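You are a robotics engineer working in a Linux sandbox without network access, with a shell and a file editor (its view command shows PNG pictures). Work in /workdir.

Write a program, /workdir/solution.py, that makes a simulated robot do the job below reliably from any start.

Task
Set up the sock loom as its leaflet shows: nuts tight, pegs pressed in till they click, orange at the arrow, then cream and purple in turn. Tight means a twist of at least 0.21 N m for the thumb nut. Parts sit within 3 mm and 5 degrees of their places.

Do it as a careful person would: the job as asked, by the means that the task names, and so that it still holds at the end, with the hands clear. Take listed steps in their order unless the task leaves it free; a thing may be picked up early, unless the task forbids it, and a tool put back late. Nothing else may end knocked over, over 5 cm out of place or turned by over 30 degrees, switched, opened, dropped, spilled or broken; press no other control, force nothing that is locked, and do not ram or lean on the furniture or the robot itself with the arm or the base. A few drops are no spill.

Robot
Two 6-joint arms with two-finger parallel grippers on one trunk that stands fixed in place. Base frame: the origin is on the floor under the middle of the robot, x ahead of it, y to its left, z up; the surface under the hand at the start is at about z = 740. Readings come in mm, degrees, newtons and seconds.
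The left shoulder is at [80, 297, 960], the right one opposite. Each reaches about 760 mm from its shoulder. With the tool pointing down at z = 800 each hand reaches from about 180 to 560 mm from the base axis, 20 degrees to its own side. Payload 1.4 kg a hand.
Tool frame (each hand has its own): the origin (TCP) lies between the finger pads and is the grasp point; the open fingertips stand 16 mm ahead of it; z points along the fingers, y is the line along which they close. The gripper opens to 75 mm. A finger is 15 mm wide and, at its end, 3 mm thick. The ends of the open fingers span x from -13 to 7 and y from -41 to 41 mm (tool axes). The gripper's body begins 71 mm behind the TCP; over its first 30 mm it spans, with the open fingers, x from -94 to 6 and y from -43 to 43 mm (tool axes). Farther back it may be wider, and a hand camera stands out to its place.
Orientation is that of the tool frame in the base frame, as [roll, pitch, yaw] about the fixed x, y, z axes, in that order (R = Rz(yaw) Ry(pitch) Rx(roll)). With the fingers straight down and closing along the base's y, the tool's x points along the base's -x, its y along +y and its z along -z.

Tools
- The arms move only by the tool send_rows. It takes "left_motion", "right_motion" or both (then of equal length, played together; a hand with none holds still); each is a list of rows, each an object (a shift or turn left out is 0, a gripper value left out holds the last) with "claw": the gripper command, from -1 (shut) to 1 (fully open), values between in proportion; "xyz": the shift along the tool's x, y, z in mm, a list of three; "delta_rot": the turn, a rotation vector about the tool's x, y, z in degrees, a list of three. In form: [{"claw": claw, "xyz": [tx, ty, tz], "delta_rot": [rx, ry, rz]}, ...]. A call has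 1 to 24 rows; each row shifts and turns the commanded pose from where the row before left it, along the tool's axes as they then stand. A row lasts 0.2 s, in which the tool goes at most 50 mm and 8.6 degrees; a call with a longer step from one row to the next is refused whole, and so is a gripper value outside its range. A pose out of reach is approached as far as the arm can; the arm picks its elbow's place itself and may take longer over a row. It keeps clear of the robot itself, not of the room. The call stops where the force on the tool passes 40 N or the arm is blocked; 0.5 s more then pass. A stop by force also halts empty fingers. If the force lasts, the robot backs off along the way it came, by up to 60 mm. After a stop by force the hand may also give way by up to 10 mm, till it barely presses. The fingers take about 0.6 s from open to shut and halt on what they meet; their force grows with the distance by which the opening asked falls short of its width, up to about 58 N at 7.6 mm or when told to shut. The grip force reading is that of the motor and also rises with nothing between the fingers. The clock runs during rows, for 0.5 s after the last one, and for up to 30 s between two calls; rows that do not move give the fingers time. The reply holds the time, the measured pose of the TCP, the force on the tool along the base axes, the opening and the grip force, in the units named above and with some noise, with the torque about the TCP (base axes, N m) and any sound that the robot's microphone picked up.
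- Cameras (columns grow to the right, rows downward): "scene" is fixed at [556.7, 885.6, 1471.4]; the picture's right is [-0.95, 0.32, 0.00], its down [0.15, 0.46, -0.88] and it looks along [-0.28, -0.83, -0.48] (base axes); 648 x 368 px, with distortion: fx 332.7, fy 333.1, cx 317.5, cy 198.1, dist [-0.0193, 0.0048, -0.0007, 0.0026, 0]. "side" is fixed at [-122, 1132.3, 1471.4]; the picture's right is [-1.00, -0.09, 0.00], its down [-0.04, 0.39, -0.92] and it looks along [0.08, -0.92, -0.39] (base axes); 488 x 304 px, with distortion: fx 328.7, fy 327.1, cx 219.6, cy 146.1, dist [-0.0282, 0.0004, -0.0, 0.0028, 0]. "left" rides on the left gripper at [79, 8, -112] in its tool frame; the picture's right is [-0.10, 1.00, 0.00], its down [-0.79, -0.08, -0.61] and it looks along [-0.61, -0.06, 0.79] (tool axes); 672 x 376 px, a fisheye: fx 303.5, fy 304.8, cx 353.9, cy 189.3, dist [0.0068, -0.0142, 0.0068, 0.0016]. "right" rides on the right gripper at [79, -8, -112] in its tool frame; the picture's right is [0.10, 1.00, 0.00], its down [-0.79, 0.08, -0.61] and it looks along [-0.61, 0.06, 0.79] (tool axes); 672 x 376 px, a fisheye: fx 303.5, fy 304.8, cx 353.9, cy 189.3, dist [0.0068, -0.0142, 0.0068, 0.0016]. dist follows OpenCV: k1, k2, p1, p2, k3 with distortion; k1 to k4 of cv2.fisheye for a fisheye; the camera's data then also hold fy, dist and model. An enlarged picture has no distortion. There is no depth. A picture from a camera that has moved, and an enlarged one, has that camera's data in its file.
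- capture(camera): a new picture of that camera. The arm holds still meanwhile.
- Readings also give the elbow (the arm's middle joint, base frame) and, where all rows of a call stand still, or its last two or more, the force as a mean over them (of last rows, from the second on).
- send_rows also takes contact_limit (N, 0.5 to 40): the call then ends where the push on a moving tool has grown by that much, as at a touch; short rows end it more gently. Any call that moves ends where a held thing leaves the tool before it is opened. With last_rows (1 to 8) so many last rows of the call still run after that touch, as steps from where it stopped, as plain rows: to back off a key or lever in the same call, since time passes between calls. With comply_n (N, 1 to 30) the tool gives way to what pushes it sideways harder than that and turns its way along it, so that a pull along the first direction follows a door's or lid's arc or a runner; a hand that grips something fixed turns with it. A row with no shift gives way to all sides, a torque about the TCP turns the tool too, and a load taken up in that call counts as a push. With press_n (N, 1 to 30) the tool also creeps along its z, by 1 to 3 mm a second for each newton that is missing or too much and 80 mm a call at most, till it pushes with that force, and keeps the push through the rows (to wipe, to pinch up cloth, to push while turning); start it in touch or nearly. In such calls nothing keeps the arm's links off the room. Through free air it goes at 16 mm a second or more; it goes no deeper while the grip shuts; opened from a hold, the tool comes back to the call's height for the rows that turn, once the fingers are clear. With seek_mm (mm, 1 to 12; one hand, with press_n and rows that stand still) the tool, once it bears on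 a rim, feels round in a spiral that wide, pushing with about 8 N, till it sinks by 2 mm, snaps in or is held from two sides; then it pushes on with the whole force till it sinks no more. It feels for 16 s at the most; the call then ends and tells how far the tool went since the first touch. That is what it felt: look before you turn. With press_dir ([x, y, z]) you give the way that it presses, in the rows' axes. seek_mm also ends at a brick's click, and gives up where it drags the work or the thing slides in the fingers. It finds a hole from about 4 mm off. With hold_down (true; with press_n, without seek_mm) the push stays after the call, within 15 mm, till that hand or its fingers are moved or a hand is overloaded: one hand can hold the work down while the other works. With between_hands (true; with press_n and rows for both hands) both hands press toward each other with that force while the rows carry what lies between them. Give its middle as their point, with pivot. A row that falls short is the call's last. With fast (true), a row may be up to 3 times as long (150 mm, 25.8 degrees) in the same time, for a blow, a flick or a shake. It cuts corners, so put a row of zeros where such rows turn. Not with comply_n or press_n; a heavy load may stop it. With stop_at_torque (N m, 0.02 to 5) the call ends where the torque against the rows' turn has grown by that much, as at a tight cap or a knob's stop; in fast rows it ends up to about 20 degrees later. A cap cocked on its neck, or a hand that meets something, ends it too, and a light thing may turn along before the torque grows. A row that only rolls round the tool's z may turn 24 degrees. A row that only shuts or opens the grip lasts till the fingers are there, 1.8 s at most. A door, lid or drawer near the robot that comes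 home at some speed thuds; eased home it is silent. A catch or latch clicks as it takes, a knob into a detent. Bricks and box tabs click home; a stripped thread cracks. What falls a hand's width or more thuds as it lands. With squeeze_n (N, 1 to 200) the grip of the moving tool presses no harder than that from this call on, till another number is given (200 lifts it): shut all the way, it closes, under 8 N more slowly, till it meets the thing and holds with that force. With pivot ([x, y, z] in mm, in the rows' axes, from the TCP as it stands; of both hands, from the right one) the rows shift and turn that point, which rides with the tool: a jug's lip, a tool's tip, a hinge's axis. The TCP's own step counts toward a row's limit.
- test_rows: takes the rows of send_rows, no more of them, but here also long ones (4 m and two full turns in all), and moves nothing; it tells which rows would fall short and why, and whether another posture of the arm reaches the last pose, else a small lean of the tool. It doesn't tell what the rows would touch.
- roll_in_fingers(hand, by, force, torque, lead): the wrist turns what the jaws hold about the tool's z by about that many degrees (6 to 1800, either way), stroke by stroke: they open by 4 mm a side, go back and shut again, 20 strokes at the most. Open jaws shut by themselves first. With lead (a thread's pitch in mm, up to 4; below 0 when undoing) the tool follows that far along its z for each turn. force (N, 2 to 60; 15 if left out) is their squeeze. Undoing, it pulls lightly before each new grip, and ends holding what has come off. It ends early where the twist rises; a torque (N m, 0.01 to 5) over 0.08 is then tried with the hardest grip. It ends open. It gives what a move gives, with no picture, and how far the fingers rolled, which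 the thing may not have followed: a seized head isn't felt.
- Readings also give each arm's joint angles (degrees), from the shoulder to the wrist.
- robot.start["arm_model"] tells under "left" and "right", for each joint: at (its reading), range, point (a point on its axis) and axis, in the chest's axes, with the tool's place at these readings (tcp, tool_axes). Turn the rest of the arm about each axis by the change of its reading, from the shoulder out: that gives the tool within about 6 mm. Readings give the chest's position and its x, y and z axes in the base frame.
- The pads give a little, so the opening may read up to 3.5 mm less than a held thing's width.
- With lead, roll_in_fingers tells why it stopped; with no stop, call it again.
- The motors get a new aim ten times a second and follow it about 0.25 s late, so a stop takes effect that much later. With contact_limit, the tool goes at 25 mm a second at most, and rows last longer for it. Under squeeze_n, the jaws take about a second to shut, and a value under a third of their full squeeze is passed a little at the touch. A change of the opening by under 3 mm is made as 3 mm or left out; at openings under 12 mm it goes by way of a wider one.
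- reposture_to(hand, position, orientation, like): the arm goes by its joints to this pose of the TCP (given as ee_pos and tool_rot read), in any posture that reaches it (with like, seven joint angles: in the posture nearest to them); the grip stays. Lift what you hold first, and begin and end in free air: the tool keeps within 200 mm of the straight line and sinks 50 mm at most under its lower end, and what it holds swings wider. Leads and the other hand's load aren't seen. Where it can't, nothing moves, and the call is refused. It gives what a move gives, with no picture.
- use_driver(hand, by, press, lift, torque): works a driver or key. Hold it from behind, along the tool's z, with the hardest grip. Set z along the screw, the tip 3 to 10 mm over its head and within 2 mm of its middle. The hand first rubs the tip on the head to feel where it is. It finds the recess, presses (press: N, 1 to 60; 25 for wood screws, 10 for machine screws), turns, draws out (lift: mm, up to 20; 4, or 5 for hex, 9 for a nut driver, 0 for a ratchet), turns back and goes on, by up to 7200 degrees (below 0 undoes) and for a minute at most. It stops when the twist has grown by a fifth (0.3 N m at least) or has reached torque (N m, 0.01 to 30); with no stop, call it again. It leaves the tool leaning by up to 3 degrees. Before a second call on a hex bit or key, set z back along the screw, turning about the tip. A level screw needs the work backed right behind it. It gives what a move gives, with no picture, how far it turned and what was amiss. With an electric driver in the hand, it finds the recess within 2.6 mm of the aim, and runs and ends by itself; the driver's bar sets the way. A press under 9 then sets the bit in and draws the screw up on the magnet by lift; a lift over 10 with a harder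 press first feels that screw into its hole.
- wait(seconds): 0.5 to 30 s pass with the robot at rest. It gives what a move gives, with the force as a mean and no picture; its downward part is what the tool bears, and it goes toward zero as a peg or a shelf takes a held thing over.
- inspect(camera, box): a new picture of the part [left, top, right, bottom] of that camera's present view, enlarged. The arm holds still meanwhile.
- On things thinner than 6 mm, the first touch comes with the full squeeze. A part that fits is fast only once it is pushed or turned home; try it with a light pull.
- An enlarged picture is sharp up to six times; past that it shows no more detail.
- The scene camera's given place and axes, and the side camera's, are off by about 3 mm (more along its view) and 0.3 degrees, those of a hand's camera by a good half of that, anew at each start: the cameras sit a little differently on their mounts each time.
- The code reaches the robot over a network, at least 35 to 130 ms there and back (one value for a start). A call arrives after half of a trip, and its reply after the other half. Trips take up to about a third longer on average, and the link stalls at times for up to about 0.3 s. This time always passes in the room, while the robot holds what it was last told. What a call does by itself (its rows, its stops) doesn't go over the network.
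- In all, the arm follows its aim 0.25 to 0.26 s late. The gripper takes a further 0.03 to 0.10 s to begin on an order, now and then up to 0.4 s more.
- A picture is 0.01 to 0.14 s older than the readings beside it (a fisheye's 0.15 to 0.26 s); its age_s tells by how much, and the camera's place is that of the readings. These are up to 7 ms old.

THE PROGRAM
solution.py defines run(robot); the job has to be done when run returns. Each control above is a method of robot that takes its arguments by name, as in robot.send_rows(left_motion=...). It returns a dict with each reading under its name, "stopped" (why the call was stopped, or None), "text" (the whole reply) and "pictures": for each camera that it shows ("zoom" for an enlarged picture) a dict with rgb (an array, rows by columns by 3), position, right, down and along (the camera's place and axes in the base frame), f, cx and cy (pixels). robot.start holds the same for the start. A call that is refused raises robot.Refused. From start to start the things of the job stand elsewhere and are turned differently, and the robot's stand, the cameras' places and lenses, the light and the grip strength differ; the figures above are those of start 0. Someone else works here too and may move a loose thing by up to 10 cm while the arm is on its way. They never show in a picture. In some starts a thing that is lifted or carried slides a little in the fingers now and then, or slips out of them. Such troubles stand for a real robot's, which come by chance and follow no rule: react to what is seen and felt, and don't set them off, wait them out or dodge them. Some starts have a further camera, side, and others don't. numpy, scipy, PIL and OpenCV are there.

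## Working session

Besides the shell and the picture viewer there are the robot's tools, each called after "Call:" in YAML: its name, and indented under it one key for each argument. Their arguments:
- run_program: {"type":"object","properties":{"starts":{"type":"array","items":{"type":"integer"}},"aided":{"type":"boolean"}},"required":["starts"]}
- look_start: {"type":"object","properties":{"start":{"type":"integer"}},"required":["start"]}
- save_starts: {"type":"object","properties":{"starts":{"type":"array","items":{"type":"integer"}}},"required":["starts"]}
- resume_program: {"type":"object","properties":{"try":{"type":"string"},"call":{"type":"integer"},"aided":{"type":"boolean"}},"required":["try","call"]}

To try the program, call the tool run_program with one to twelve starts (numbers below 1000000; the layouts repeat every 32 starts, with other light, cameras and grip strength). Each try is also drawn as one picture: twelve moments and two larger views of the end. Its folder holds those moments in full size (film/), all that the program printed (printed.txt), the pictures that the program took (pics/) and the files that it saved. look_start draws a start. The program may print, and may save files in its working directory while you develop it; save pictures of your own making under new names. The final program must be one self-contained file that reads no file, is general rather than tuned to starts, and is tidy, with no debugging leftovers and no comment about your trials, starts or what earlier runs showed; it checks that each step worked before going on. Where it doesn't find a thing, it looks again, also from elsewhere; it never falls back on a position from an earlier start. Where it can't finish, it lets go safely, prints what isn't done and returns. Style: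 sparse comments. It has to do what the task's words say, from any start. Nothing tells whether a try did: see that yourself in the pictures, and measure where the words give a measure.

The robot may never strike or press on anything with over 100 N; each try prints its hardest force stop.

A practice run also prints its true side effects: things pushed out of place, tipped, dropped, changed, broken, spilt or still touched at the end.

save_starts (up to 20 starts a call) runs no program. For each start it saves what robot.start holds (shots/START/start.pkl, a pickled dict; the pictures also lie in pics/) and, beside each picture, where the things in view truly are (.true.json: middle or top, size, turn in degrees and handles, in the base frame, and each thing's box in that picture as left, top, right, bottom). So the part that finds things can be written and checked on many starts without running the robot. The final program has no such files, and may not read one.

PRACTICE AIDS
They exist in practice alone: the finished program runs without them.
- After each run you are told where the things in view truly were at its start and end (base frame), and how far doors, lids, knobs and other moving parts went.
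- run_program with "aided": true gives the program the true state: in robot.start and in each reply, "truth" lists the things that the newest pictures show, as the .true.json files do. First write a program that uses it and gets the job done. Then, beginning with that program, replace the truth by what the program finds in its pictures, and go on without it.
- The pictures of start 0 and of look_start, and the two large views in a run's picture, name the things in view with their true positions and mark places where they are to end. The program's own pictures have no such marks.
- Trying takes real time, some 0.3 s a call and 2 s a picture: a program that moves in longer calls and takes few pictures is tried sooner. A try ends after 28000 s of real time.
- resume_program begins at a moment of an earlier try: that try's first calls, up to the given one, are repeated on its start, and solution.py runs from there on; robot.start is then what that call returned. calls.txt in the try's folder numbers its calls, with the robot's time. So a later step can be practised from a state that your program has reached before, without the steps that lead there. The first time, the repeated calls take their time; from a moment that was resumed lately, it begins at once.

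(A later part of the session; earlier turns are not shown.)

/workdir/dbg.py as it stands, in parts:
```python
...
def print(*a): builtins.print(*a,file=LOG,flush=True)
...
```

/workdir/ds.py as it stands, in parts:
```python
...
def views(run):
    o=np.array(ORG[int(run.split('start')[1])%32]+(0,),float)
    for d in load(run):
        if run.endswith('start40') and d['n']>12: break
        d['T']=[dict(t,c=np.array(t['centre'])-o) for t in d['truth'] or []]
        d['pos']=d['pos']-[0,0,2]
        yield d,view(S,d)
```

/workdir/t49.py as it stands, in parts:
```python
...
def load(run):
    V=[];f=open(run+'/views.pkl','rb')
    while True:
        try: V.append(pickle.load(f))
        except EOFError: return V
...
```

```bash
cd /workdir && for f in runs/039_*/log.txt runs/04[01]_*/log.txt; do grep -H -B7 -A3 "draws_out False" $f | sed 's/^runs.//; s/.log.txt//' | cut -c1-170; done
```

```text
039_start19-      measure 0.96 p [ 0.1 -0.  13.2] b 27.2 side 9.4 v194
039_start19-      measure 0.97 p [ 0.  -0.1 13.1] b 27.3 side 9.4 v196
039_start19-      measure 0.77 p [-0.9 -0.3 12.6] b 28.7 side 9.4 v197
039_start19-   enter [ 32.8 -60. ] yaw 11 q2 85 [0. 0.] seen [ 1.  -0.1 -2.5] IN
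039_start19-   bias 2.3 N at 251
039_start19-   press F 20 depth 4.9 none ()
039_start19-   rock F 31 depth 5.5 none ()
039_start19:   draws_out False  w 12.8 t2838 v200
039_start19-t2842 PICK right cream STAND [ 32.8 -60.  790. ] h-180 e90 s0.50 yaw 15 lean 20 side 0 open 23 w 13 cost 2.6 d0.7 head v200
039_start19-   got w 13.2 p [0.5 0.5 9.7] b 15.0 side -0.0 
039_start19-   press F 20 depth 9.7 none ()
039_start23-      measure 0.98 p [-1.4  0.2  9.3] b 28.3 side -4.4 v153
039_start23-      measure 0.98 p [-1.4  0.3  9.3] b 28.3 side -4.4 v155
039_start23-      measure 0.66 p [-1.4  0.3  9.3] b 28.3 side -4.4 v156
039_start23-   enter [32.9  0.8] yaw 17 q2 73 [0. 0.] seen [-0.2 -0.7 -9.8] IN
039_start23-   bias 2.0 N at 290
039_start23-   press F 20 depth 10.1 none ()
039_start23-   rock F 31 depth 10.3 none ()
039_start23:   draws_out False  w 12.8 t2221 v163
039_start23-t2225 PICK right cream STAND [ 32.9   0.8 790. ] h-180 e90 s0.50 yaw 30 lean 25 side 0 open 23 w 13 cost 6.1 d0.7 head v163
039_start23-   got w 13.8 p [-0.7  0.7  7.3] b 20.0 side 0.0 
039_start23-   press F 20 depth 9.9 none ()
--
039_start23-      measure 0.98 p [-0.2  0.1  7.4] b 29.7 side -2.3 v224
039_start23-      measure 0.98 p [-0.2  0.1  7.4] b 29.8 side -2.3 v226
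039_start23-      measure 0.75 p [0.1 0.2 7.6] b 28.0 side -2.7 v227
039_start23-   enter [32.9 -0.2] yaw 17 q2 75 [0. 0.] seen [-0.1  0.2 -9.1] IN
039_start23-   bias 2.3 N at 251
039_start23-   press F 20 depth 9.4 none ()
039_start23-   rock F 31 depth 10.0 none ()
039_start23:   draws_out False  w 13.2 t2677 v234
039_start23-t2681 PICK right cream STAND [ 32.9  -0.2 790. ] h-180 e90 s0.50 yaw 0 lean 25 side 0 open 23 w 13 cost 7.7 d0.7 head v234
039_start23-Trouble: the cream peg is not where it was
039_start23-   recover t2685 [ 26.3  -1.1 848.6] w 48.2 v235 
--
039_start23-      wall [ -93.4 -265.5  809.1] yaw 90 lean 40 side 0 gain -50 n 12
039_start23-      measure 0.98 p [2.9 0.1 8.5] b 23.1 side -3.7 v248
039_start23-      measure 0.98 p [2.9 0.2 8.5] b 23.0 side -3.8 v250
039_start23-      measure 0.73 p [3.3 0.1 8.8] b 18.4 side -3.6 v251
039_start23-   enter [32.9 -0. ] yaw 29 q2 57 [0. 0.] seen [-0.7 -0.1 -9.2] IN
039_start23-   press F 20 depth 9.9 none ()
039_start23-   rock F 31 depth 10.1 none ()
039_start23:   draws_out False  w 12.8 t2886 v254
039_start23-t2891 PICK right cream STAND [ 32.9  -0.  790. ] h-180 e90 s0.50 yaw 60 lean 25 side 0 open 23 w 13 cost 8.0 d0.7 head v254
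039_start23-   got w 13.3 p [-1.3 -0.1  7.8] b 25.0 side -0.0 
039_start23-   press F 20 depth 10.8 none ()
--
039_start23-      measure 0.99 p [-0.5  0.1  9.4] b 14.8 side -7.4 v319
039_start23-      measure 0.98 p [-0.4  0.2  9.1] b 15.1 side -7.5 v321
039_start23-      measure 0.95 p [-0.2 -0.   9.2] b 14.6 side -7.4 v322
039_start23-   enter [ -0.6 119.7] yaw -27 q2 68 [0. 0.] seen [ 0.9 -0.2 -2.4] IN
039_start23-   bias 2.9 N at 115
039_start23-   press F 12 depth 6.3 none (0,)
039_start23-   rock F 31 depth 6.8 none (0,)
039_start23:   draws_out False  w 12.8 t3408 v325
039_start23-t3413 PICK left cream STAND [ -0.6 119.7 790. ] h-180 e90 s0.50 yaw -30 lean 15 side 0 open 23 w 13 cost 1.8 d0.7 head v325
039_start23-   got w 13.4 p [-0.7  0.   8.7] b 15.0 side 0.0 
039_start23-   press F 20 depth 7.2 none (0,)
039_start233-      wall [-180.  -286.1  811.7] yaw 0 lean 45 side 0 gain 11 n 4
039_start233-      measure 0.99 p [ 0.2  0.3 14.8] b 38.7 side -9.9 v229
039_start233-      measure 0.97 p [ 0.1  0.4 14.8] b 39.1 side -10.1 v231
039_start233-      measure 0.70 p [ 0.2  0.3 14.8] b 34.7 side -9.4 v232
039_start233-   enter [32.8  1. ] yaw 24 q2 51 [0. 0.] seen [  0.4   0.2 -10.5] IN
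039_start233-   press F 20 depth 10.5 none ()
039_start233-   rock F 24 depth 10.9 none ()
039_start233:   draws_out False  w 12.6 t3272 v235
039_start233-t3276 PICK right cream STAND [ 32.8   1.  790. ] h-180 e90 s0.50 yaw 30 lean 40 side 0 open 23 w 13 cost 21.0 d0.7 head v235
039_start233-Trouble: the fingers do not get down
039_start233-   recover t3291 [ 25.2  -2.7 807.6] w 22.8 v236 
039_start233-t3316 PICK right cream STAND [ 32.8   1.3 787.3] h31 e89 s0.77 yaw 0 lean 46 side 1 open 23 w 13 cost 24.3 d0.7 head v241
039_start233-   got w 13.5 p [-0.5  0.8  8.4] b 45.0 side -0.0 
039_start233-   press F 20 depth 9.9 none ()
039_start233-      ! t3380 stopped in row 17 (right hand): the arm was blocked; the commanded pose is now the measured one
039_start233-   rock F 24 depth 10.2 none ()
039_start233:   draws_out False  w 12.9 t3386 v244
039_start233-t3390 PICK right cream STAND [ 33.   0. 790.] h-180 e90 s0.50 yaw 0 lean 45 side 0 open 23 w 13 cost 24.5 d0.7 head v244
039_start233-   got w 13.5 p [-1.  -0.   7.6] b 45.0 side -0.0 
039_start233-   press F 20 depth 11.5 none ()
039_start233-      ! t3440 stopped in row 24 (right hand): the arm was blocked; the commanded pose is now the measured one
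039_start233-   rock F 22 depth 12.0 none ()
039_start233:   draws_out False  w 12.9 t3446 v247
039_start233-t3449 PICK right cream STAND [ 33.   0. 790.] h-180 e90 s0.50 yaw 0 lean 45 side 0 open 23 w 13 cost 24.5 d0.7 head v247
039_start233-   got w 13.5 p [ 0.9 -0.2  9.5] b 45.0 side -0.0 
039_start233-   press F 20 depth 10.8 none ()
039_start233-      ! t3499 stopped in row 24 (right hand): the arm was blocked; the commanded pose is now the measured one
039_start233-   rock F 22 depth 11.1 none ()
039_start233:   draws_out False  w 12.9 t3505 v250
039_start233-t3509 PICK right cream STAND [ 33.   0. 790.] h-180 e90 s0.50 yaw 0 lean 45 side 0 open 23 w 13 cost 24.6 d0.7 head v250
039_start233-   got w 13.2 p [-0.3 -0.2  8.5] b 45.0 side 0.0 
039_start233-   press F 20 depth 11.3 none ()
039_start233-      ! t3557 stopped in row 24 (right hand): the arm was blocked; the commanded pose is now the measured one
039_start233-   rock F 22 depth 11.6 none ()
039_start233:   draws_out False  w 13.2 t3569 v257
039_start233-t3573 PICK right cream STAND [ 33.   0. 790.] h-180 e90 s0.50 yaw 0 lean 45 side 0 open 23 w 13 cost 24.6 d0.7 head v257
039_start233-   got w 13.5 p [ 0.1 -0.2  8.8] b 45.0 side -0.0 
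039_start233-   press F 20 depth 10.3 none ()
039_start233-      ! t3621 stopped in row 24 (right hand): the arm was blocked; the commanded pose is now the measured one
039_start233-   rock F 22 depth 10.3 none ()
039_start233:   draws_out False  w 12.9 t3627 v260
039_start233-t3631 PICK right cream STAND [ 33.   0. 790.] h-180 e90 s0.50 yaw 0 lean 45 side 0 open 23 w 13 cost 24.6 d0.7 head v260
039_start233-   got w 13.2 p [-1.6  1.3  9.2] b 45.0 side 0.0 
039_start233-   press F 20 depth 10.8 none ()
039_start265-      wall [-170.7 -286.   817.1] yaw 0 lean 40 side 0 gain 36 n 9
039_start265-      measure 0.92 p [ 6.5  0.3 16.1] b 44.1 side 0.3 v235
039_start265-      measure 0.94 p [ 6.4  0.3 16. ] b 44.4 side 0.2 v237
039_start265-      measure 0.57 p [ 6.4  0.3 16. ] b 44.4 side 0.2 v238
039_start265-   enter [32.9  0.4] yaw 24 q2 61 [0. 0.] seen [ -0.7   0.4 -10.2] IN
039_start265-   press F 20 depth 10.3 none ()
039_start265-   rock F 22 depth 10.0 none ()
039_start265:   draws_out False  w 11.6 t3126 v241
039_start265-t3130 PICK right cream STAND [ 32.9   0.4 790. ] h-180 e90 s0.50 yaw 30 lean 40 side 0 open 23 w 13 cost 20.9 d0.7 head v241
039_start265-   got w 13.5 p [-2.3 -0.2  7.4] b 40.0 side -0.0 
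039_start265-   press F 20 depth 10.2 none ()
039_start265-   rock F 24 depth 10.9 none ()
039_start265:   draws_out False  w 13.5 t3198 v246
039_start265-t3203 PICK right cream STAND [ 33.   0. 790.] h-180 e90 s0.50 yaw 30 lean 40 side 0 open 23 w 13 cost 21.0 d0.7 head v246
039_start265-   got w 13.5 p [-0.2 -0.3  8.3] b 40.0 side -0.0 
039_start265-   press F 20 depth 10.3 none ()
039_start265-      ! t3250 stopped in row 24 (right hand): the arm was blocked; the commanded pose is now the measured one
039_start265-   rock F 22 depth 10.1 none ()
039_start265:   draws_out False  w 12.9 t3256 v249
039_start265-t3260 PICK right cream STAND [ 33.   0. 790.] h-180 e90 s0.50 yaw 30 lean 40 side 0 open 23 w 13 cost 21.1 d0.7 head v249
039_start265-Trouble: the fingers do not get down
039_start265-   recover t3276 [ 25.3  -3.9 807. ] w 22.8 v250 
039_start265-t3295 PICK right cream STAND [ 32.3  -0.9 792.2] h51 e89 s0.82 yaw 15 lean 41 side 0 open 23 w 13 cost 23.4 d0.7 head v254
039_start265-   got w 13.9 p [-0.7 -0.9  8.2] b 40.0 side 0.0 
039_start265-   press F 20 depth 7.2 none ()
039_start265-      ! t3347 stopped in row 24 (right hand): the arm was blocked; the commanded pose is now the measured one
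039_start265-   rock F 22 depth 7.2 none ()
039_start265:   draws_out False  w 12.9 t3353 v257
039_start265-t3357 PICK right cream STAND [ 33.   0. 790.] h-180 e90 s0.50 yaw 0 lean 45 side 0 open 23 w 13 cost 24.4 d0.7 head v257
039_start265-   got w 13.2 p [ 2.8 -0.9  9.5] b 45.0 side -0.0 
039_start265-   press F 20 depth 7.5 none ()
039_start265-      ! t3405 stopped in row 24 (right hand): the arm was blocked; the commanded pose is now the measured one
039_start265-   rock F 22 depth 7.9 none ()
039_start265:   draws_out False  w 12.9 t3411 v260
039_start265-t3415 PICK right cream STAND [ 33.   0. 790.] h-180 e90 s0.50 yaw 0 lean 45 side 0 open 23 w 13 cost 24.4 d0.7 head v260
039_start265-Trouble: the fingers do not get down
039_start265-   recover t3431 [ 29.2   1.7 821.6] w 22.8 v261 
039_start297-      wall [-179.3 -286.2  811.3] yaw 0 lean 45 side 0 gain 21 n 6
039_start297-      measure 0.97 p [ 1.4  0.2 12.8] b 47.9 side -8.4 v223
039_start297-      measure 0.98 p [ 1.3  0.3 12.7] b 48.5 side -8.4 v225
039_start297-      measure 0.59 p [ 1.3  0.3 12.7] b 48.5 side -8.4 v226
039_start297-   enter [33.  0.] yaw 24 q2 70 [0. 0.] seen [  0.   -0.7 -10.6] IN
039_start297-   press F 20 depth 10.5 none ()
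039_start297-   rock F 20 depth 10.7 none ()
039_start297:   draws_out False  w 12.6 t3236 v229
039_start297-t3240 PICK right cream STAND [ 33.   0. 790.] h-180 e90 s0.50 yaw 30 lean 40 side 0 open 23 w 13 cost 20.6 d0.7 head v229
039_start297-   got w 13.7 p [-3.2 -0.3  7.5] b 40.0 side 0.0 
039_start297-   press F 20 depth 11.4 none ()
039_start51-   got w 13.5 p [0.2 0.1 7.4] b 10.0 side 0.0 
039_start51-      measure 0.99 p [0.3 0.1 7.5] b 9.2 side 1.0 v142
039_start51-      measure 0.73 p [ 0.  -0.1  7.4] b 5.7 side 1.3 v143
039_start51-   enter [-33.  -59.8] yaw 13 q2 78 [0. 0.] seen [ -1.3   0.3 -10.1] IN
039_start51-   bias 2.7 N at 177
039_start51-   press F 20 depth 9.1 none ()
039_start51-   rock F 31 depth 10.2 none ()
039_start51:   draws_out False  w 13.0 t2181 v148
039_start51-t2184 PICK right cream STAND [-33.  -59.8 790. ] h-180 e90 s0.50 yaw 120 lean 10 side 0 open 23 w 13 cost 0.1 d0.7 head v148
039_start51-   got w 13.3 p [ 0.1  0.9 10.2] b 5.0 side 0.0 
039_start51-   press F 20 depth 7.9 none ()
--
039_start51-   enter [   0. -119.] yaw 5 q2 84 [-0.1 -0.5] seen [ 2.5 -0.8 -0.4] miss
039_start51-      measure 0.99 p [-1.7  0.1  9.2] b 16.5 side 1.7 v165
039_start51-      measure 0.82 p [-1.4 -0.   9.4] b 14.5 side 1.8 v166
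039_start51-   enter [   0. -119.] yaw 5 q2 82 [-1.7  0.2] seen [ 0.3  0.1 -2.8] IN
039_start51-   bias 2.0 N at 200
039_start51-   press F 20 depth 5.4 none (0,)
039_start51-   rock F 31 depth 6.3 none (0,)
039_start51:   draws_out False  w 12.7 t2386 v169
039_start51-t2390 PICK right cream STAND [   0. -119.  790.] h-180 e90 s0.50 yaw 0 lean 15 side 0 open 23 w 13 cost 0.5 d0.7 head v169
039_start51-   got w 13.5 p [-0.5 -0.1  8.2] b 10.0 side -0.0 
039_start51-   press F 20 depth 11.0 none (0,)
--
039_start51-      measure 0.98 p [-1.3  0.2  9.8] b 15.7 side 5.7 v178
039_start51-      measure 0.95 p [-1.3  0.1  9.8] b 15.8 side 6.0 v180
039_start51-      measure 0.67 p [-1.3  0.1  9.8] b 15.8 side 6.0 v181
039_start51-   enter [-33.   0.] yaw 21 q2 82 [0. 0.] seen [ 1.2 -0.  -3.3] IN
039_start51-   bias 3.0 N at 245
039_start51-   press F 20 depth 6.5 none ()
039_start51-   rock F 31 depth 7.6 none ()
039_start51:   draws_out False  w 12.7 t2630 v184
039_start51-t2633 PICK right cream STAND [-33.   0. 790.] h-180 e90 s0.50 yaw 15 lean 15 side 0 open 23 w 13 cost 0.5 d0.7 head v184
039_start51-   got w 13.5 p [-0.   0.6  6.9] b 10.0 side -0.0 
039_start51-   press F 20 depth 10.6 none ()
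039_start56-      wall [-109.3 -321.9  804.3] yaw -90 lean 45 side 0 gain -67 n 15
039_start56-      measure 0.98 p [0.6 0.3 8.9] b 20.9 side -1.9 v187
039_start56-      measure 0.94 p [-0.   0.3  8.5] b 22.3 side -1.9 v189
039_start56-      measure 0.77 p [1.1 0.2 9.2] b 16.7 side -1.6 v190
039_start56-   enter [ 32.9 -60. ] yaw 5 q2 79 [0. 0.] seen [ 0.3  0.3 -9.9] IN
039_start56-   press F 20 depth 10.0 none ()
039_start56-   rock F 31 depth 10.2 none ()
039_start56:   draws_out False  w 12.7 t2518 v197
039_start56-t2522 PICK right cream STAND [ 32.9 -60.  790. ] h-180 e90 s0.50 yaw 0 lean 20 side 0 open 23 w 13 cost 2.2 d0.7 head v197
039_start56-   got w 13.3 p [-1.8 -0.5  8. ] b 15.0 side -0.0 
039_start56-   press F 20 depth 8.7 none ()
040_start1025-      wall [-58.3   7.8 818. ] yaw 0 lean 20 side 0 gain 14 n 4
040_start1025-      measure 0.97 p [ 2.4 -0.   9. ] b 19.0 side 6.7 v174
040_start1025-      measure 0.99 p [ 2.4 -0.1  9. ] b 19.1 side 6.7 v176
040_start1025-      measure 0.75 p [ 2.5 -0.   9.1] b 13.3 side 6.8 v177
040_start1025-   enter [32.9 -0.3] yaw 16 q2 88 [-1.4  0.5] seen [-1.4  0.2 -9.6] IN
040_start1025-   press F 20 depth 9.2 none ()
040_start1025-   rock F 31 depth 9.7 none ()
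040_start1025:   draws_out False  w 12.8 t2364 v180
040_start1025-t2368 PICK right cream STAND [ 32.9  -0.3 790. ] h-180 e90 s0.50 yaw 135 lean 10 side 0 open 23 w 13 cost 0.2 d0.7 head v180
040_start1025-   got w 13.4 p [-0.3  2.3 10.4] b 5.0 side -0.0 
040_start1025-   press F 20 depth 7.7 none ()
040_start1027-   enter [-33. -60.] yaw 6 q2 77 [-1.2  1.2] seen [2.7 2.7 0.8] miss
040_start1027-      measure 0.99 p [-1.2  0.1 -1.1] b 7.0 side -1.8 v159
040_start1027-      measure 0.77 p [-1.4 -0.  -1.2] b 4.0 side -2.0 v160
040_start1027-   enter [-33. -60.] yaw 6 q2 74 [-1.4 -1. ] seen [-1.2  0.2 -9.2] IN
040_start1027-   press F 20 depth 8.9 none ()
040_start1027-      ! t2193 stopped in row 5 (right hand): the force on the tool passed its limit at 40 N (the readings are from after the stop); the commanded pose is no
040_start1027-   rock F 31 depth 24.4 none ()
040_start1027:   draws_out False  w 11.8 t2204 v167
040_start1027-t2207 PICK right cream STAND [-33. -60. 790.] h-180 e90 s0.50 yaw -15 lean 10 side 0 open 23 w 13 cost 0.2 d0.7 head v167
040_start1027-   got w 13.4 p [-0.3 -0.5  8.3] b 10.0 side -0.0 
040_start1027-   press F 20 depth 10.1 none ()
040_start1027-   rock F 31 depth 12.2 none ()
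< truncated lines 220-238 >
...30 lean 31 side 1 open 23 w 13 cost 9.4 d0.7 head v262
040_start1029-   got w 13.6 p [-1.1 -0.3  6.7] b 30.0 side -0.0 
040_start1029-   press F 20 depth 5.6 none ()
040_start1029-      ! t3161 stopped in row 24 (left hand): the arm was blocked; the commanded pose is now the measured one
040_start1029-   rock F 31 depth 6.2 none ()
040_start1029:   draws_out False  w 12.6 t3167 v265
040_start1029-t3171 PICK left purple STAND [ 33.  90. 790.] h-180 e90 s0.50 yaw -30 lean 30 side 0 open 23 w 13 cost 9.5 d0.7 head v265
040_start1029-   got w 13.6 p [-1.1 -0.2  8. ] b 30.0 side 0.0 
040_start1029-   press F 20 depth 11.2 none ()
040_start1029-   rock F 31 depth 11.3 none ()
040_start1029:   draws_out False  w 12.9 t3236 v268
040_start1029-t3240 PICK left purple STAND [ 33.  90. 790.] h-180 e90 s0.50 yaw -30 lean 30 side 0 open 23 w 13 cost 9.5 d0.7 head v268
040_start1029-   got w 13.6 p [0.7 0.2 8.1] b 30.0 side -0.0 
040_start1029-   press F 20 depth 11.1 none ()
040_start1029-   rock F 31 depth 11.5 none ()
040_start1029:   draws_out False  w 12.9 t3312 v271
040_start1029-t3316 PICK left purple STAND [ 33.  90. 790.] h-180 e90 s0.50 yaw -30 lean 30 side 0 open 23 w 13 cost 9.5 d0.7 head v271
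040_start1029-   got w 13.3 p [ 0.1 -0.1  9.6] b 30.0 side 0.0 
040_start1029-   press F 20 depth 10.6 none ()
040_start1029-   rock F 31 depth 11.2 none ()
040_start1029:   draws_out False  w 12.9 t3385 v274
040_start1029-t3389 PICK left purple STAND [ 33.  90. 790.] h-180 e90 s0.50 yaw -30 lean 30 side 0 open 23 w 13 cost 9.6 d0.7 head v274
040_start1029-   got w 13.3 p [-0.2 -0.2  8.7] b 30.0 side 0.0 
040_start1029-   press F 20 depth 11.2 none ()
040_start1029-   rock F 31 depth 11.7 none ()
040_start1029:   draws_out False  w 13.3 t3456 v277
040_start1029-t3460 PICK left purple STAND [ 33.  90. 790.] h-180 e90 s0.50 yaw -30 lean 30 side 0 open 23 w 13 cost 9.6 d0.7 head v277
040_start1029-   got w 13.3 p [ 2.4 -0.2 10.4] b 30.0 side 0.0 
040_start1029-   press F 20 depth 10.8 none ()
040_start1029-   rock F 31 depth 11.3 none ()
040_start1029:   draws_out False  w 12.9 t3529 v280
040_start1029-t3533 PICK left purple STAND [ 33.  90. 790.] h-180 e90 s0.50 yaw -30 lean 30 side 0 open 23 w 13 cost 9.5 d0.7 head v280
040_start1029-   got w 13.3 p [-2.2 -0.2  8.1] b 30.0 side 0.0 
040_start1029-   press F 20 depth 10.7 none ()
040_start1039-      measure 0.77 p [0.5 0.2 9.9] b 7.4 side 0.9 v120
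040_start1039-   enter [-33.1 -60. ] yaw 18 q2 92 [0. 0.] seen [ 4.8  2.1 -0.6] miss
040_start1039-      measure 0.98 p [0.2 0.2 9.8] b 10.0 side 1.0 v122
040_start1039-      measure 0.79 p [0.2 0.2 9.7] b 7.8 side 1.1 v123
040_start1039-   enter [-32.9 -59.9] yaw 18 q2 91 [-0.9 -1.1] seen [-0.4 -0.2 -9.9] IN
040_start1039-   press F 20 depth 10.5 none ()
040_start1039-   rock F 31 depth 16.9 none ()
040_start1039:   draws_out False  w 13.2 t1848 v128
040_start1039-t1852 PICK right cream STAND [-32.9 -59.9 790. ] h-180 e90 s0.50 yaw -75 lean 10 side 0 open 23 w 13 cost 0.0 d0.7 head v128
040_start1039-Trouble: the cream peg is not where it was
040_start1039-   recover t1858 [-33.  -58.4 852.7] w 48.1 v129 
--
040_start1039-      measure 0.93 p [0.4 0.4 8.4] b 6.6 side -5.6 v146
040_start1039-   enter [-33.  -0.] yaw 25 q2 74 [0. 0.] seen [2.1 0.7 0.2] miss
040_start1039-      measure 0.98 p [0.5 0.4 8.5] b 6.3 side -5.4 v148
040_start1039-      measure 0.78 p [0.4 0.4 8.4] b 3.8 side -6.0 v149
040_start1039-   enter [-33.   0.] yaw 25 q2 75 [-0.6 -0.4] seen [-0.6  1.1 -9.9] IN
040_start1039-   press F 20 depth 9.9 none ()
040_start1039-   rock F 31 depth 10.3 none ()
040_start1039:   draws_out False  w 12.7 t2100 v154
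040_start1039-t2104 PICK right cream STAND [-33.   0. 790.] h-180 e90 s0.50 yaw 60 lean 10 side 0 open 23 w 13 cost 0.0 d0.7 head v154
040_start1039-   got w 13.2 p [0.3 0.3 8. ] b 10.0 side -0.0 
040_start1039-   press F 20 depth 10.1 none ()
040_start1039-   rock F 31 depth 14.2 none ()
040_start1039:   draws_out False  w 12.7 t2172 v159
040_start1039-t2176 PICK right cream STAND [-33.   0. 790.] h-180 e90 s0.50 yaw 60 lean 10 side 0 open 23 w 13 cost 0.0 d0.7 head v159
040_start1039-   got w 13.2 p [ 1.4  0.5 11.4] b 10.0 side -0.0 
040_start1039-   press F 20 depth 9.7 none ()
--
040_start1039-   press F 16 depth 9.9 SNAP ()
040_start1039-t2969 review v228
040_start1039-t3002 survey {'brown': 0, 'brass': 0, 'orange': 0, 'purple': 0, 'cream': 1, None: 0} v236
040_start1039-t3002 PICK right cream STAND [-33.8 -59.5 789.6] h-6 e88 s0.74 yaw -0 lean 12 side -0 open 23 w 13 cost 0.1 d0.7 head v236
040_start1039-   got w 13.8 p [-0.4 -0.3  8.7] b 10.0 side -0.0 
040_start1039-   press F 20 depth 7.8 none ()
040_start1039-   rock F 31 depth 8.9 none ()
040_start1039:   draws_out False  w 12.7 t3071 v239
040_start1039-t3074 PICK right cream STAND [-33. -60. 790.] h-180 e90 s0.50 yaw 105 lean 10 side 0 open 23 w 13 cost 0.0 d0.7 head v239
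040_start1039-   got w 13.5 p [-0.2  0.2  8.2] b 10.0 side -0.0 
040_start1039-   press F 20 depth 10.3 none ()
040_start1039-   rock F 31 depth 14.4 none ()
040_start1039:   draws_out False  w 12.7 t3144 v242
040_start1039-t3148 PICK right cream STAND [-33. -60. 790.] h-180 e90 s0.50 yaw 105 lean 10 side 0 open 23 w 13 cost 0.0 d0.7 head v242
040_start1039-Trouble: the fingers do not get down
040_start1039-   recover t3162 [-33.8 -62.2 811.2] w 22.7 v243 
040_start1039-t3180 PICK right cream STAND [-33.  -58.9 791.4] h-72 e89 s0.80 yaw 0 lean 10 side -1 open 23 w 13 cost 0.0 d0.7 head v247
040_start1039-   got w 13.5 p [ 1.5 -0.8  9.1] b 10.0 side 0.0 
040_start1039-   press F 20 depth 5.9 none ()
040_start1039-   rock F 31 depth 9.3 none ()
040_start1039:   draws_out False  w 12.7 t3253 v250
040_start1039-t3256 PICK right cream STAND [-33. -60. 790.] h-180 e90 s0.50 yaw 15 lean 10 side 0 open 23 w 13 cost 0.0 d0.7 head v250
040_start1039-   got w 13.5 p [-0.2  0.1  8.1] b 10.0 side -0.0 
040_start1039-   press F 20 depth 10.5 none ()
040_start1039-   rock F 31 depth 11.8 none ()
040_start1039:   draws_out False  w 13.2 t3324 v253
040_start1039-t3328 PICK right cream STAND [-33. -60. 790.] h-180 e90 s0.50 yaw 15 lean 10 side 0 open 23 w 13 cost 0.0 d0.7 head v253
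040_start1039-   got w 13.5 p [1.  0.  7.1] b 10.0 side 0.0 
040_start1039-   press F 20 depth 10.5 none ()
040_start1039-   rock F 31 depth 14.6 none ()
040_start1039:   draws_out False  w 13.0 t3394 v256
040_start1039-t3398 PICK right cream STAND [-33. -60. 790.] h-180 e90 s0.50 yaw 15 lean 10 side 0 open 23 w 13 cost 0.0 d0.7 head v256
040_start1039-   got w 13.2 p [ 0.4 -0.1  9.6] b 10.0 side -0.0 
040_start1039-   press F 20 depth 10.5 none ()
040_start1040-t1562 PICK right cream STAND [ -77. -275.  779.] h-180 e90 s0.61 yaw -120 lean 10 side 0 open 23 w 13 cost 0.0 d0.7 head v104
040_start1040-   got w 13.8 p [ 0.5  0.2 10. ] b 10.0 side 0.0 
040_start1040-      measure 0.99 p [ 0.8  0.2 10.2] b 9.8 side 0.8 v106
040_start1040-      measure 0.78 p [ 0.8 -0.  10.2] b 7.7 side 1.2 v107
040_start1040-   enter [-33. -60.] yaw 22 q2 98 [0. 0.] seen [  0.2   0.3 -10. ] IN
040_start1040-   press F 20 depth 10.6 none ()
040_start1040-   rock F 31 depth 11.0 none ()
040_start1040:   draws_out False  w 13.0 t1642 v112
040_start1040-t1646 PICK right cream STAND [-33. -60. 790.] h-180 e90 s0.50 yaw -75 lean 10 side 0 open 23 w 13 cost 0.0 d0.7 head v112
040_start1040-   got w 13.8 p [0.1 0.1 7.4] b 10.0 side 0.0 
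040_start1040-   press F 20 depth 10.6 none ()
040_start1044-      measure 0.83 p [ 1.  -0.   9.7] b 0.8 side 4.9 v145
040_start1044-   enter [-33.1   0. ] yaw 25 q2 95 [0. 0.] seen [ 3.3  0.3 -0.1] miss
040_start1044-      measure 0.99 p [1.1 0.  9.7] b 0.7 side 5.2 v147
040_start1044-      measure 0.84 p [ 1.  -0.1  9.7] b -0.9 side 5.1 v148
040_start1044-   enter [-33.1  -0.1] yaw 25 q2 96 [-0.9 -0.2] seen [-0.5 -0.  -9.4] IN
040_start1044-   press F 20 depth 9.5 none ()
040_start1044-   rock F 31 depth 9.7 none ()
040_start1044:   draws_out False  w 12.8 t2097 v153
040_start1044-t2100 PICK right cream STAND [-33.1  -0.1 790. ] h-180 e90 s0.50 yaw -75 lean 10 side 0 open 23 w 13 cost 0.0 d0.7 head v153
040_start1044-Trouble: the cream peg is not where it was
040_start1044-   recover t2106 [-35.2   1.8 851.5] w 47.8 v154 
040_start1046-t1844 PICK right cream STAND [ -77. -275.  779.] h-180 e90 s0.61 yaw -135 lean 10 side 0 open 23 w 13 cost 0.0 d0.7 head v121
040_start1046-   got w 13.2 p [-0.2  0.4 10.1] b 10.0 side -0.0 
040_start1046-      measure 0.98 p [-0.2  0.1 10.1] b 9.4 side 0.3 v123
040_start1046-      measure 0.73 p [-0.3 -0.  10. ] b 7.7 side 0.5 v124
040_start1046-   enter [-33.  -0.] yaw 16 q2 86 [0. 0.] seen [  0.3   0.4 -10.2] IN
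040_start1046-   press F 20 depth 10.4 none ()
040_start1046-   rock F 31 depth 12.7 none ()
040_start1046:   draws_out False  w 12.8 t1929 v129
040_start1046-t1933 PICK right cream STAND [-33.  -0. 790.] h-180 e90 s0.50 yaw -75 lean 10 side 0 open 23 w 13 cost 0.0 d0.7 head v129
040_start1046-Trouble: the cream peg is not where it was
040_start1046-   recover t1939 [-33.3   1.5 851.8] w 47.8 v130 
--
040_start1046-      measure 0.80 p [ 0.8 -0.   7.1] b 7.1 side -3.1 v148
040_start1046-   enter [-32.9   0.1] yaw 16 q2 82 [0. 0.] seen [ 3.6 -0.6  1.4] miss
040_start1046-      measure 0.99 p [ 0.8 -0.1  7.1] b 7.1 side -2.9 v150
040_start1046-      measure 0.75 p [ 0.8 -0.   7.1] b 5.1 side -2.9 v151
040_start1046-   enter [-32.9   0.2] yaw 15 q2 82 [-0.9  0.3] seen [-0.9 -0.1 -8.3] IN
040_start1046-   press F 20 depth 8.6 none ()
040_start1046-   rock F 31 depth 10.3 none ()
040_start1046:   draws_out False  w 13.3 t2177 v156
040_start1046-t2180 PICK right cream STAND [-32.9   0.2 790. ] h-180 e90 s0.50 yaw 105 lean 10 side 0 open 23 w 13 cost 0.0 d0.7 head v156
040_start1046-   got w 13.2 p [-0.3  0.2  9.2] b 5.0 side -0.0 
040_start1046-   press F 20 depth 7.4 none ()
040_start1048-      wall [ -94.  -251.4  809.6] yaw 90 lean 10 side 0 gain -30 n 7
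040_start1048-      measure 0.99 p [-2.7  0.1  8.5] b 15.2 side -0.2 v171
040_start1048-      measure 0.99 p [-2.6  0.1  8.5] b 15.1 side -0.3 v173
040_start1048-      measure 0.69 p [-2.6  0.1  8.5] b 15.1 side -0.3 v174
040_start1048-   enter [-33.1  -0.1] yaw 14 q2 88 [0. 0.] seen [-0.4 -0.2 -9.8] IN
040_start1048-   press F 20 depth 9.3 none ()
040_start1048-   rock F 31 depth 9.4 none ()
040_start1048:   draws_out False  w 13.2 t2274 v179
040_start1048-t2278 PICK right cream STAND [-33.1  -0.1 790. ] h-180 e90 s0.50 yaw -90 lean 10 side 0 open 23 w 13 cost 0.1 d0.7 head v179
040_start1048-   got w 13.4 p [-0.5  0.3  7.7] b 10.0 side 0.0 
040_start1048-   press F 20 depth 9.9 none ()
040_start1048-   rock F 31 depth 13.4 none ()
040_start1048:   draws_out False  w 12.8 t2344 v184
040_start1048-t2348 PICK right cream STAND [-33.   0. 790.] h-180 e90 s0.50 yaw -90 lean 10 side 0 open 23 w 13 cost 0.1 d0.7 head v184
040_start1048-   got w 13.2 p [-0.1  0.5  8.4] b 10.0 side 0.0 
040_start1048-   press F 20 depth 10.1 none ()
041_start1026-      wall [ -70.  -243.3  812.6] yaw -90 lean 20 side 0 gain 12 n 4
041_start1026-      measure 0.97 p [-3.6  0.2 13.8] b 18.4 side -4.8 v167
041_start1026-      measure 0.99 p [-3.6  0.3 13.7] b 18.6 side -4.9 v169
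041_start1026-      measure 0.71 p [-3.1  0.3 14.1] b 12.9 side -5.0 v170
041_start1026-   enter [32.9 -0. ] yaw 25 q2 73 [0. 0.] seen [ -0.8  -0.8 -10.2] IN
041_start1026-   press F 20 depth 10.0 none ()
041_start1026-   rock F 31 depth 10.5 none ()
041_start1026:   draws_out False  w 12.6 t2384 v177
041_start1026-t2389 PICK right cream STAND [ 32.9  -0.  790. ] h-180 e90 s0.50 yaw 30 lean 20 side 0 open 23 w 13 cost 2.2 d0.7 head v177
041_start1026-Trouble: the cream peg is not where it was
041_start1026-   recover t2393 [ 31.4   0.2 854.8] w 47.7 v178 
041_start1028-      wall [-135.2 -327.8  806.1] yaw -90 lean 40 side 0 gain -50 n 12
041_start1028-      measure 0.99 p [-4.1  0.1 10.1] b 28.5 side 6.3 v177
041_start1028-      measure 0.97 p [-4.1  0.  10.1] b 28.6 side 6.5 v179
041_start1028-      measure 0.69 p [-4.1  0.  10.1] b 28.6 side 6.5 v180
041_start1028-   enter [32.9 59.9] yaw 12 q2 65 [0. 0.] seen [  0.9   0.1 -10.5] IN
041_start1028-   press F 20 depth 10.3 none ()
041_start1028-   rock F 31 depth 10.3 none ()
041_start1028:   draws_out False  w 13.2 t2594 v183
041_start1028-t2598 PICK right cream STAND [ 32.9  59.9 790. ] h-180 e90 s0.50 yaw 30 lean 25 side 0 open 23 w 13 cost 7.7 d0.7 head v183
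041_start1028-   got w 13.9 p [1.2 0.5 9.5] b 25.0 side 0.0 
041_start1028-   press F 20 depth 10.4 none ()
041_start1038-      measure 0.98 p [-0.5 -0.4 11.5] b 28.0 side 9.6 v57
041_start1038-      measure 0.89 p [ 1.3  0.1 12.7] b 23.7 side 8.8 v59
041_start1038-      measure 0.91 p [ 0.2  0.1 14.5] b 24.5 side 8.8 v60
041_start1038-      measure 0.80 p [-0.1 -0.2 14.4] b 26.0 side 8.9 v61
041_start1038-   enter [-33.1  90. ] yaw -34 q2 65 [0. 0.] seen [ 0.2 -0.4 -3.9] IN
041_start1038-   press F 20 depth 3.3 none ()
041_start1038-   rock F 22 depth 21.0 none ()
041_start1038:   draws_out False  w 12.9 t1147 v64
041_start1038-t1151 PICK left orange STAND [-33.1  90.  790. ] h-180 e90 s0.50 yaw -30 lean 25 side 0 open 23 w 13 cost 5.4 d0.7 head v64
041_start1038-Trouble: the orange peg is not where it was
041_start1038-   recover t1155 [-37.4  88.6 852.5] w 47.9 v65 
041_start1045-      measure 0.98 p [-0.4  0.1  9.8] b 31.6 side 6.5 v171
041_start1045-      measure 0.98 p [-0.5  0.1  9.7] b 31.9 side 6.6 v173
041_start1045-      measure 0.71 p [-0.3  0.   9.8] b 25.9 side 7.0 v174
041_start1045-   enter [33.  59.8] yaw 23 q2 69 [0. 0.] seen [ -0.2   0.1 -10. ] IN
041_start1045-   press F 20 depth 10.1 none ()
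041_start1045-      ! t2615 stopped in row 9 (right hand): the arm was blocked; the commanded pose is now the measured one
041_start1045-   rock F 31 depth 10.1 none ()
041_start1045:   draws_out False  w 12.5 t2626 v181
041_start1045-t2630 PICK right cream STAND [ 33.   59.8 790. ] h-180 e90 s0.50 yaw 30 lean 30 side 0 open 23 w 13 cost 9.0 d0.7 head v181
041_start1045-   got w 13.9 p [-1.5 -0.9  9.6] b 30.0 side 0.0 
041_start1045-   press F 20 depth 10.2 none ()
041_start1051-   enter [-33.  90.] yaw -34 q2 63 [0. 0.] seen [ 1.9 -0.4 -3.6] miss
041_start1051-      measure 0.88 p [ 0.5  0.1 11.1] b 21.3 side 7.1 v52
041_start1051-      measure 0.85 p [-1.5 -0.1 13. ] b 23.8 side 7.5 v53
041_start1051-      measure 0.82 p [-0.7  0.1 13.5] b 23.7 side 6.9 v54
041_start1051-   enter [-33.   90.1] yaw -34 q2 62 [-0.9  0.3] seen [ 1.8 -0.2 -4. ] IN
041_start1051-   press F 20 depth 4.0 none ()
041_start1051-   rock F 22 depth 24.2 none ()
041_start1051:   draws_out False  w 12.8 t1053 v63
041_start1051-t1057 PICK left orange STAND [-33.   90.1 790. ] h-180 e90 s0.50 yaw -30 lean 25 side 0 open 23 w 13 cost 5.9 d0.7 head v63
041_start1051-Trouble: the orange peg is not where it was
041_start1051-   recover t1060 [-37.7  90.4 852.5] w 47.8 v64 
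```

```bash
cd /workdir && cat > t50.py <<'EOF'
import re,glob,numpy as np,pickle
np.set_printoptions(precision=1,suppress=True,linewidth=200)
rows=[]
for f in sorted(glob.glob('runs/03[2469]_start*/log.txt')+glob.glob('runs/04[01]_start*/log.txt')):
    z=None; cur=None; col=None; rev=False
    for l in open(f):
        l=re.sub(r'\s+',' ',l.strip()).replace('[ ','[').replace(' ]',']')
        if 'review' in l: rev=True
        m=re.match(r't\d+ (PICK|CARRY) \w+ (\w+)',l)
        if m: z=None; col=m[2]
        m=re.match(r'enter \[(.*?)\].*seen \[(.*?)\] IN',l)
        if m: z=float(m[2].split()[2]); hole=m[1]
        m=re.match(r'(press|rock) F (\S+) depth (\S+) (\w+)',l)
        if m and m[1]=='press': cur=dict(run=f[5:-8],col=col,z=z,hole=hole,d=float(m[3]),snap=m[4]=='SNAP',rock=None,out=None,rev=rev); rows.append(cur)
        if m and m[1]=='rock': cur['rock']=(float(m[3]),m[4]=='SNAP')
        m=re.match(r'draws_out (\w+)',l)
        if m and cur and cur['out'] is None: cur['out']=m[1]=='True'
print('direct snaps',sum(r['snap'] for r in rows),'enter z pct',np.percentile([r['z'] for r in rows if r['snap'] and r['z'] is not None],(0,0.5,1,5,50,95)))
print('  deep enters that snapped',[(r['run'],r['z']) for r in rows if r['snap'] and r['z'] is not None and r['z']<-6])
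print('rock snaps: press depth',sorted((r['d'],r['z'] or 0) for r in rows if r['rock'] and r['rock'][1]))
N=[r for r in rows if r['rock'] and not r['rock'][1] and not r['rev']]
F=[r for r in N if r['z'] is not None and r['z']<-7]
print('free',len(F),'colours',{c:sum(r['col']==c for r in F) for c in ('cream','purple','orange')},'out',sum(bool(r['out']) for r in F),'press depth',np.percentile([r['d'] for r in F],(0,2,5,50,95,98,100)),'rock',np.percentile([r['rock'][0] for r in F],(0,5,50,90,95,100)))
print('others')
for r in N:
    if r not in F and r['z'] is not None: print('  ',r['run'],r['col'],r['hole'],r['z'],r['d'],r['rock'][0],r['out'])
print('regrips',[(r['d'],r['rock'][0],r['out']) for r in N if r['z'] is None])
rise=[]
for run in sorted(glob.glob('runs/039_*')+glob.glob('runs/04[01]_*')):
    V=[];f=open(run+'/views.pkl','rb')
    while True:
        try: V.append(pickle.load(f))
        except EOFError: break
    for d,e in zip(V,V[1:]):
        if e['n']==d['n']+2 and d['holes']>=0 and d['held'] and e['held'] and e['t']-d['t']<3.2: rise.append(e['before'][0][2]-d['tool'][0][2])
print('measured rise of passed stages',len(rise),np.percentile(rise,(0,5,25,50,75,95,100)))
EOF
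python3 t50.py
```

```text
direct snaps 977 enter z pct [-5.7 -4.9 -4.7 -4.3 -3.3 -2.1]
  deep enters that snapped []
rock snaps: press depth [(4.8, -1.8), (5.4, -2.3), (5.5, -1.8), (6.2, -2.7), (6.4, -3.2), (6.6, -4.4), (6.6, -2.9), (6.8, -2.4), (7.0, -3.2), (7.2, 0), (7.6, -3.2), (7.7, -2.5), (7.8, -1.9), (8.1, -2.6), (8.4, -3.4), (8.4, -3.4), (8.8, -3.9), (9.1, -4.2), (9.1, -2.3), (9.4, -3.3), (9.7, 0), (10.6, 0), (11.0, 0), (12.5, 0)]
free 111 colours {'cream': 111, 'purple': 0, 'orange': 0} out 77 press depth [ 7.7  8.6  8.9 10.2 10.9 10.9 11.6] rock [ 8.2  9.3 10.3 11.8 13.7 24.4]
others
   032_start34 cream 32.9 60. -6.4 7.3 8.0 True
   032_start34 cream 0. 119. -1.7 7.2 7.9 False
   032_start36 cream -33.1 -0. -1.9 9.7 9.8 True
   032_start40 purple -32.9 -30.1 -2.8 6.4 6.9 False
   034_start133 cream -32.8 -60. -2.4 5.9 7.5 False
   034_start133 cream 32.8 -0. -2.0 8.8 10.3 False
   036_start18 orange -33. 90. -4.0 3.2 15.5 False
   036_start19 purple 32.9 -30. -3.8 6.3 8.0 False
   036_start19 cream 0. -119. -2.9 5.7 6.4 False
   036_start19 cream 33. -60. -3.1 6.8 7.9 False
   036_start19 cream 32.8 -0.5 -3.7 4.6 5.8 False
   036_start23 orange -33. 90.1 -3.9 11.4 37.0 True
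   036_start24 cream 33.1 -60. -5.8 6.5 8.6 True
   036_start24 cream 32.9 -0. -3.5 6.6 7.5 False
   036_start27 cream 32.9 -60. -1.8 6.1 7.0 False
   039_start19 cream 32.8 -60. -2.5 4.9 5.5 False
   039_start23 cream -0.6 119.7 -2.4 6.3 6.8 False
   039_start51 cream 0. -119. -2.8 5.4 6.3 False
   039_start51 cream -33. 0. -3.3 6.5 7.6 False
   041_start1038 orange -33.1 90. -3.9 3.3 21.0 False
   041_start1051 orange -33. 90.1 -4.0 4.0 24.2 False
regrips [(8.5, 9.0, True), (10.1, 10.4, False), (10.3, 10.8, False), (9.3, 9.6, False), (8.1, 8.4, True), (7.0, 7.4, False), (10.7, 10.9, True), (8.7, 8.7, True), (9.8, 10.4, True), (10.1, 10.6, True), (10.4, 11.0, True), (12.0, 12.7, True), (9.7, 10.7, False), (8.2, 8.9, True), (10.8, 12.8, False), (10.2, 11.3, False), (6.9, 7.9, False), (7.4, 11.8, False), (6.8, 8.0, False), (6.6, 9.8, False), (7.1, 9.0, None), (9.8, 11.5, False), (7.2, 8.1, False), (6.9, 7.8, False), (7.2, 7.8, False), (10.2, 14.7, False), (10.5, 11.8, True), (9.2, 9.1, True), (8.4, 9.7, True), (9.9, 10.0, True), (10.8, 11.0, True), (9.9, 10.2, False), (11.5, 12.0, False), (10.8, 11.1, False), (11.3, 11.6, False), (10.3, 10.3, False), (10.8, 11.4, True), (10.2, 10.9, False), (10.3, 10.1, False), (7.2, 7.2, False), (7.5, 7.9, False), (6.5, 7.9, True), (11.4, 11.4, True), (7.9, 10.0, True), (8.7, 9.7, True), (7.7, 8.5, True), (10.1, 12.2, False), (9.3, 10.0, True), (10.1, 14.2, False), (9.7, 10.4, True), (10.6, 14.6, True), (7.4, 9.2, True), (9.9, 13.4, False), (10.1, 10.5, True), (10.4, 10.9, True), (10.2, 10.6, True)]
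measured rise of passed stages 86 [1.9 2.6 4.  5.2 6.1 7.2 8.8]
```

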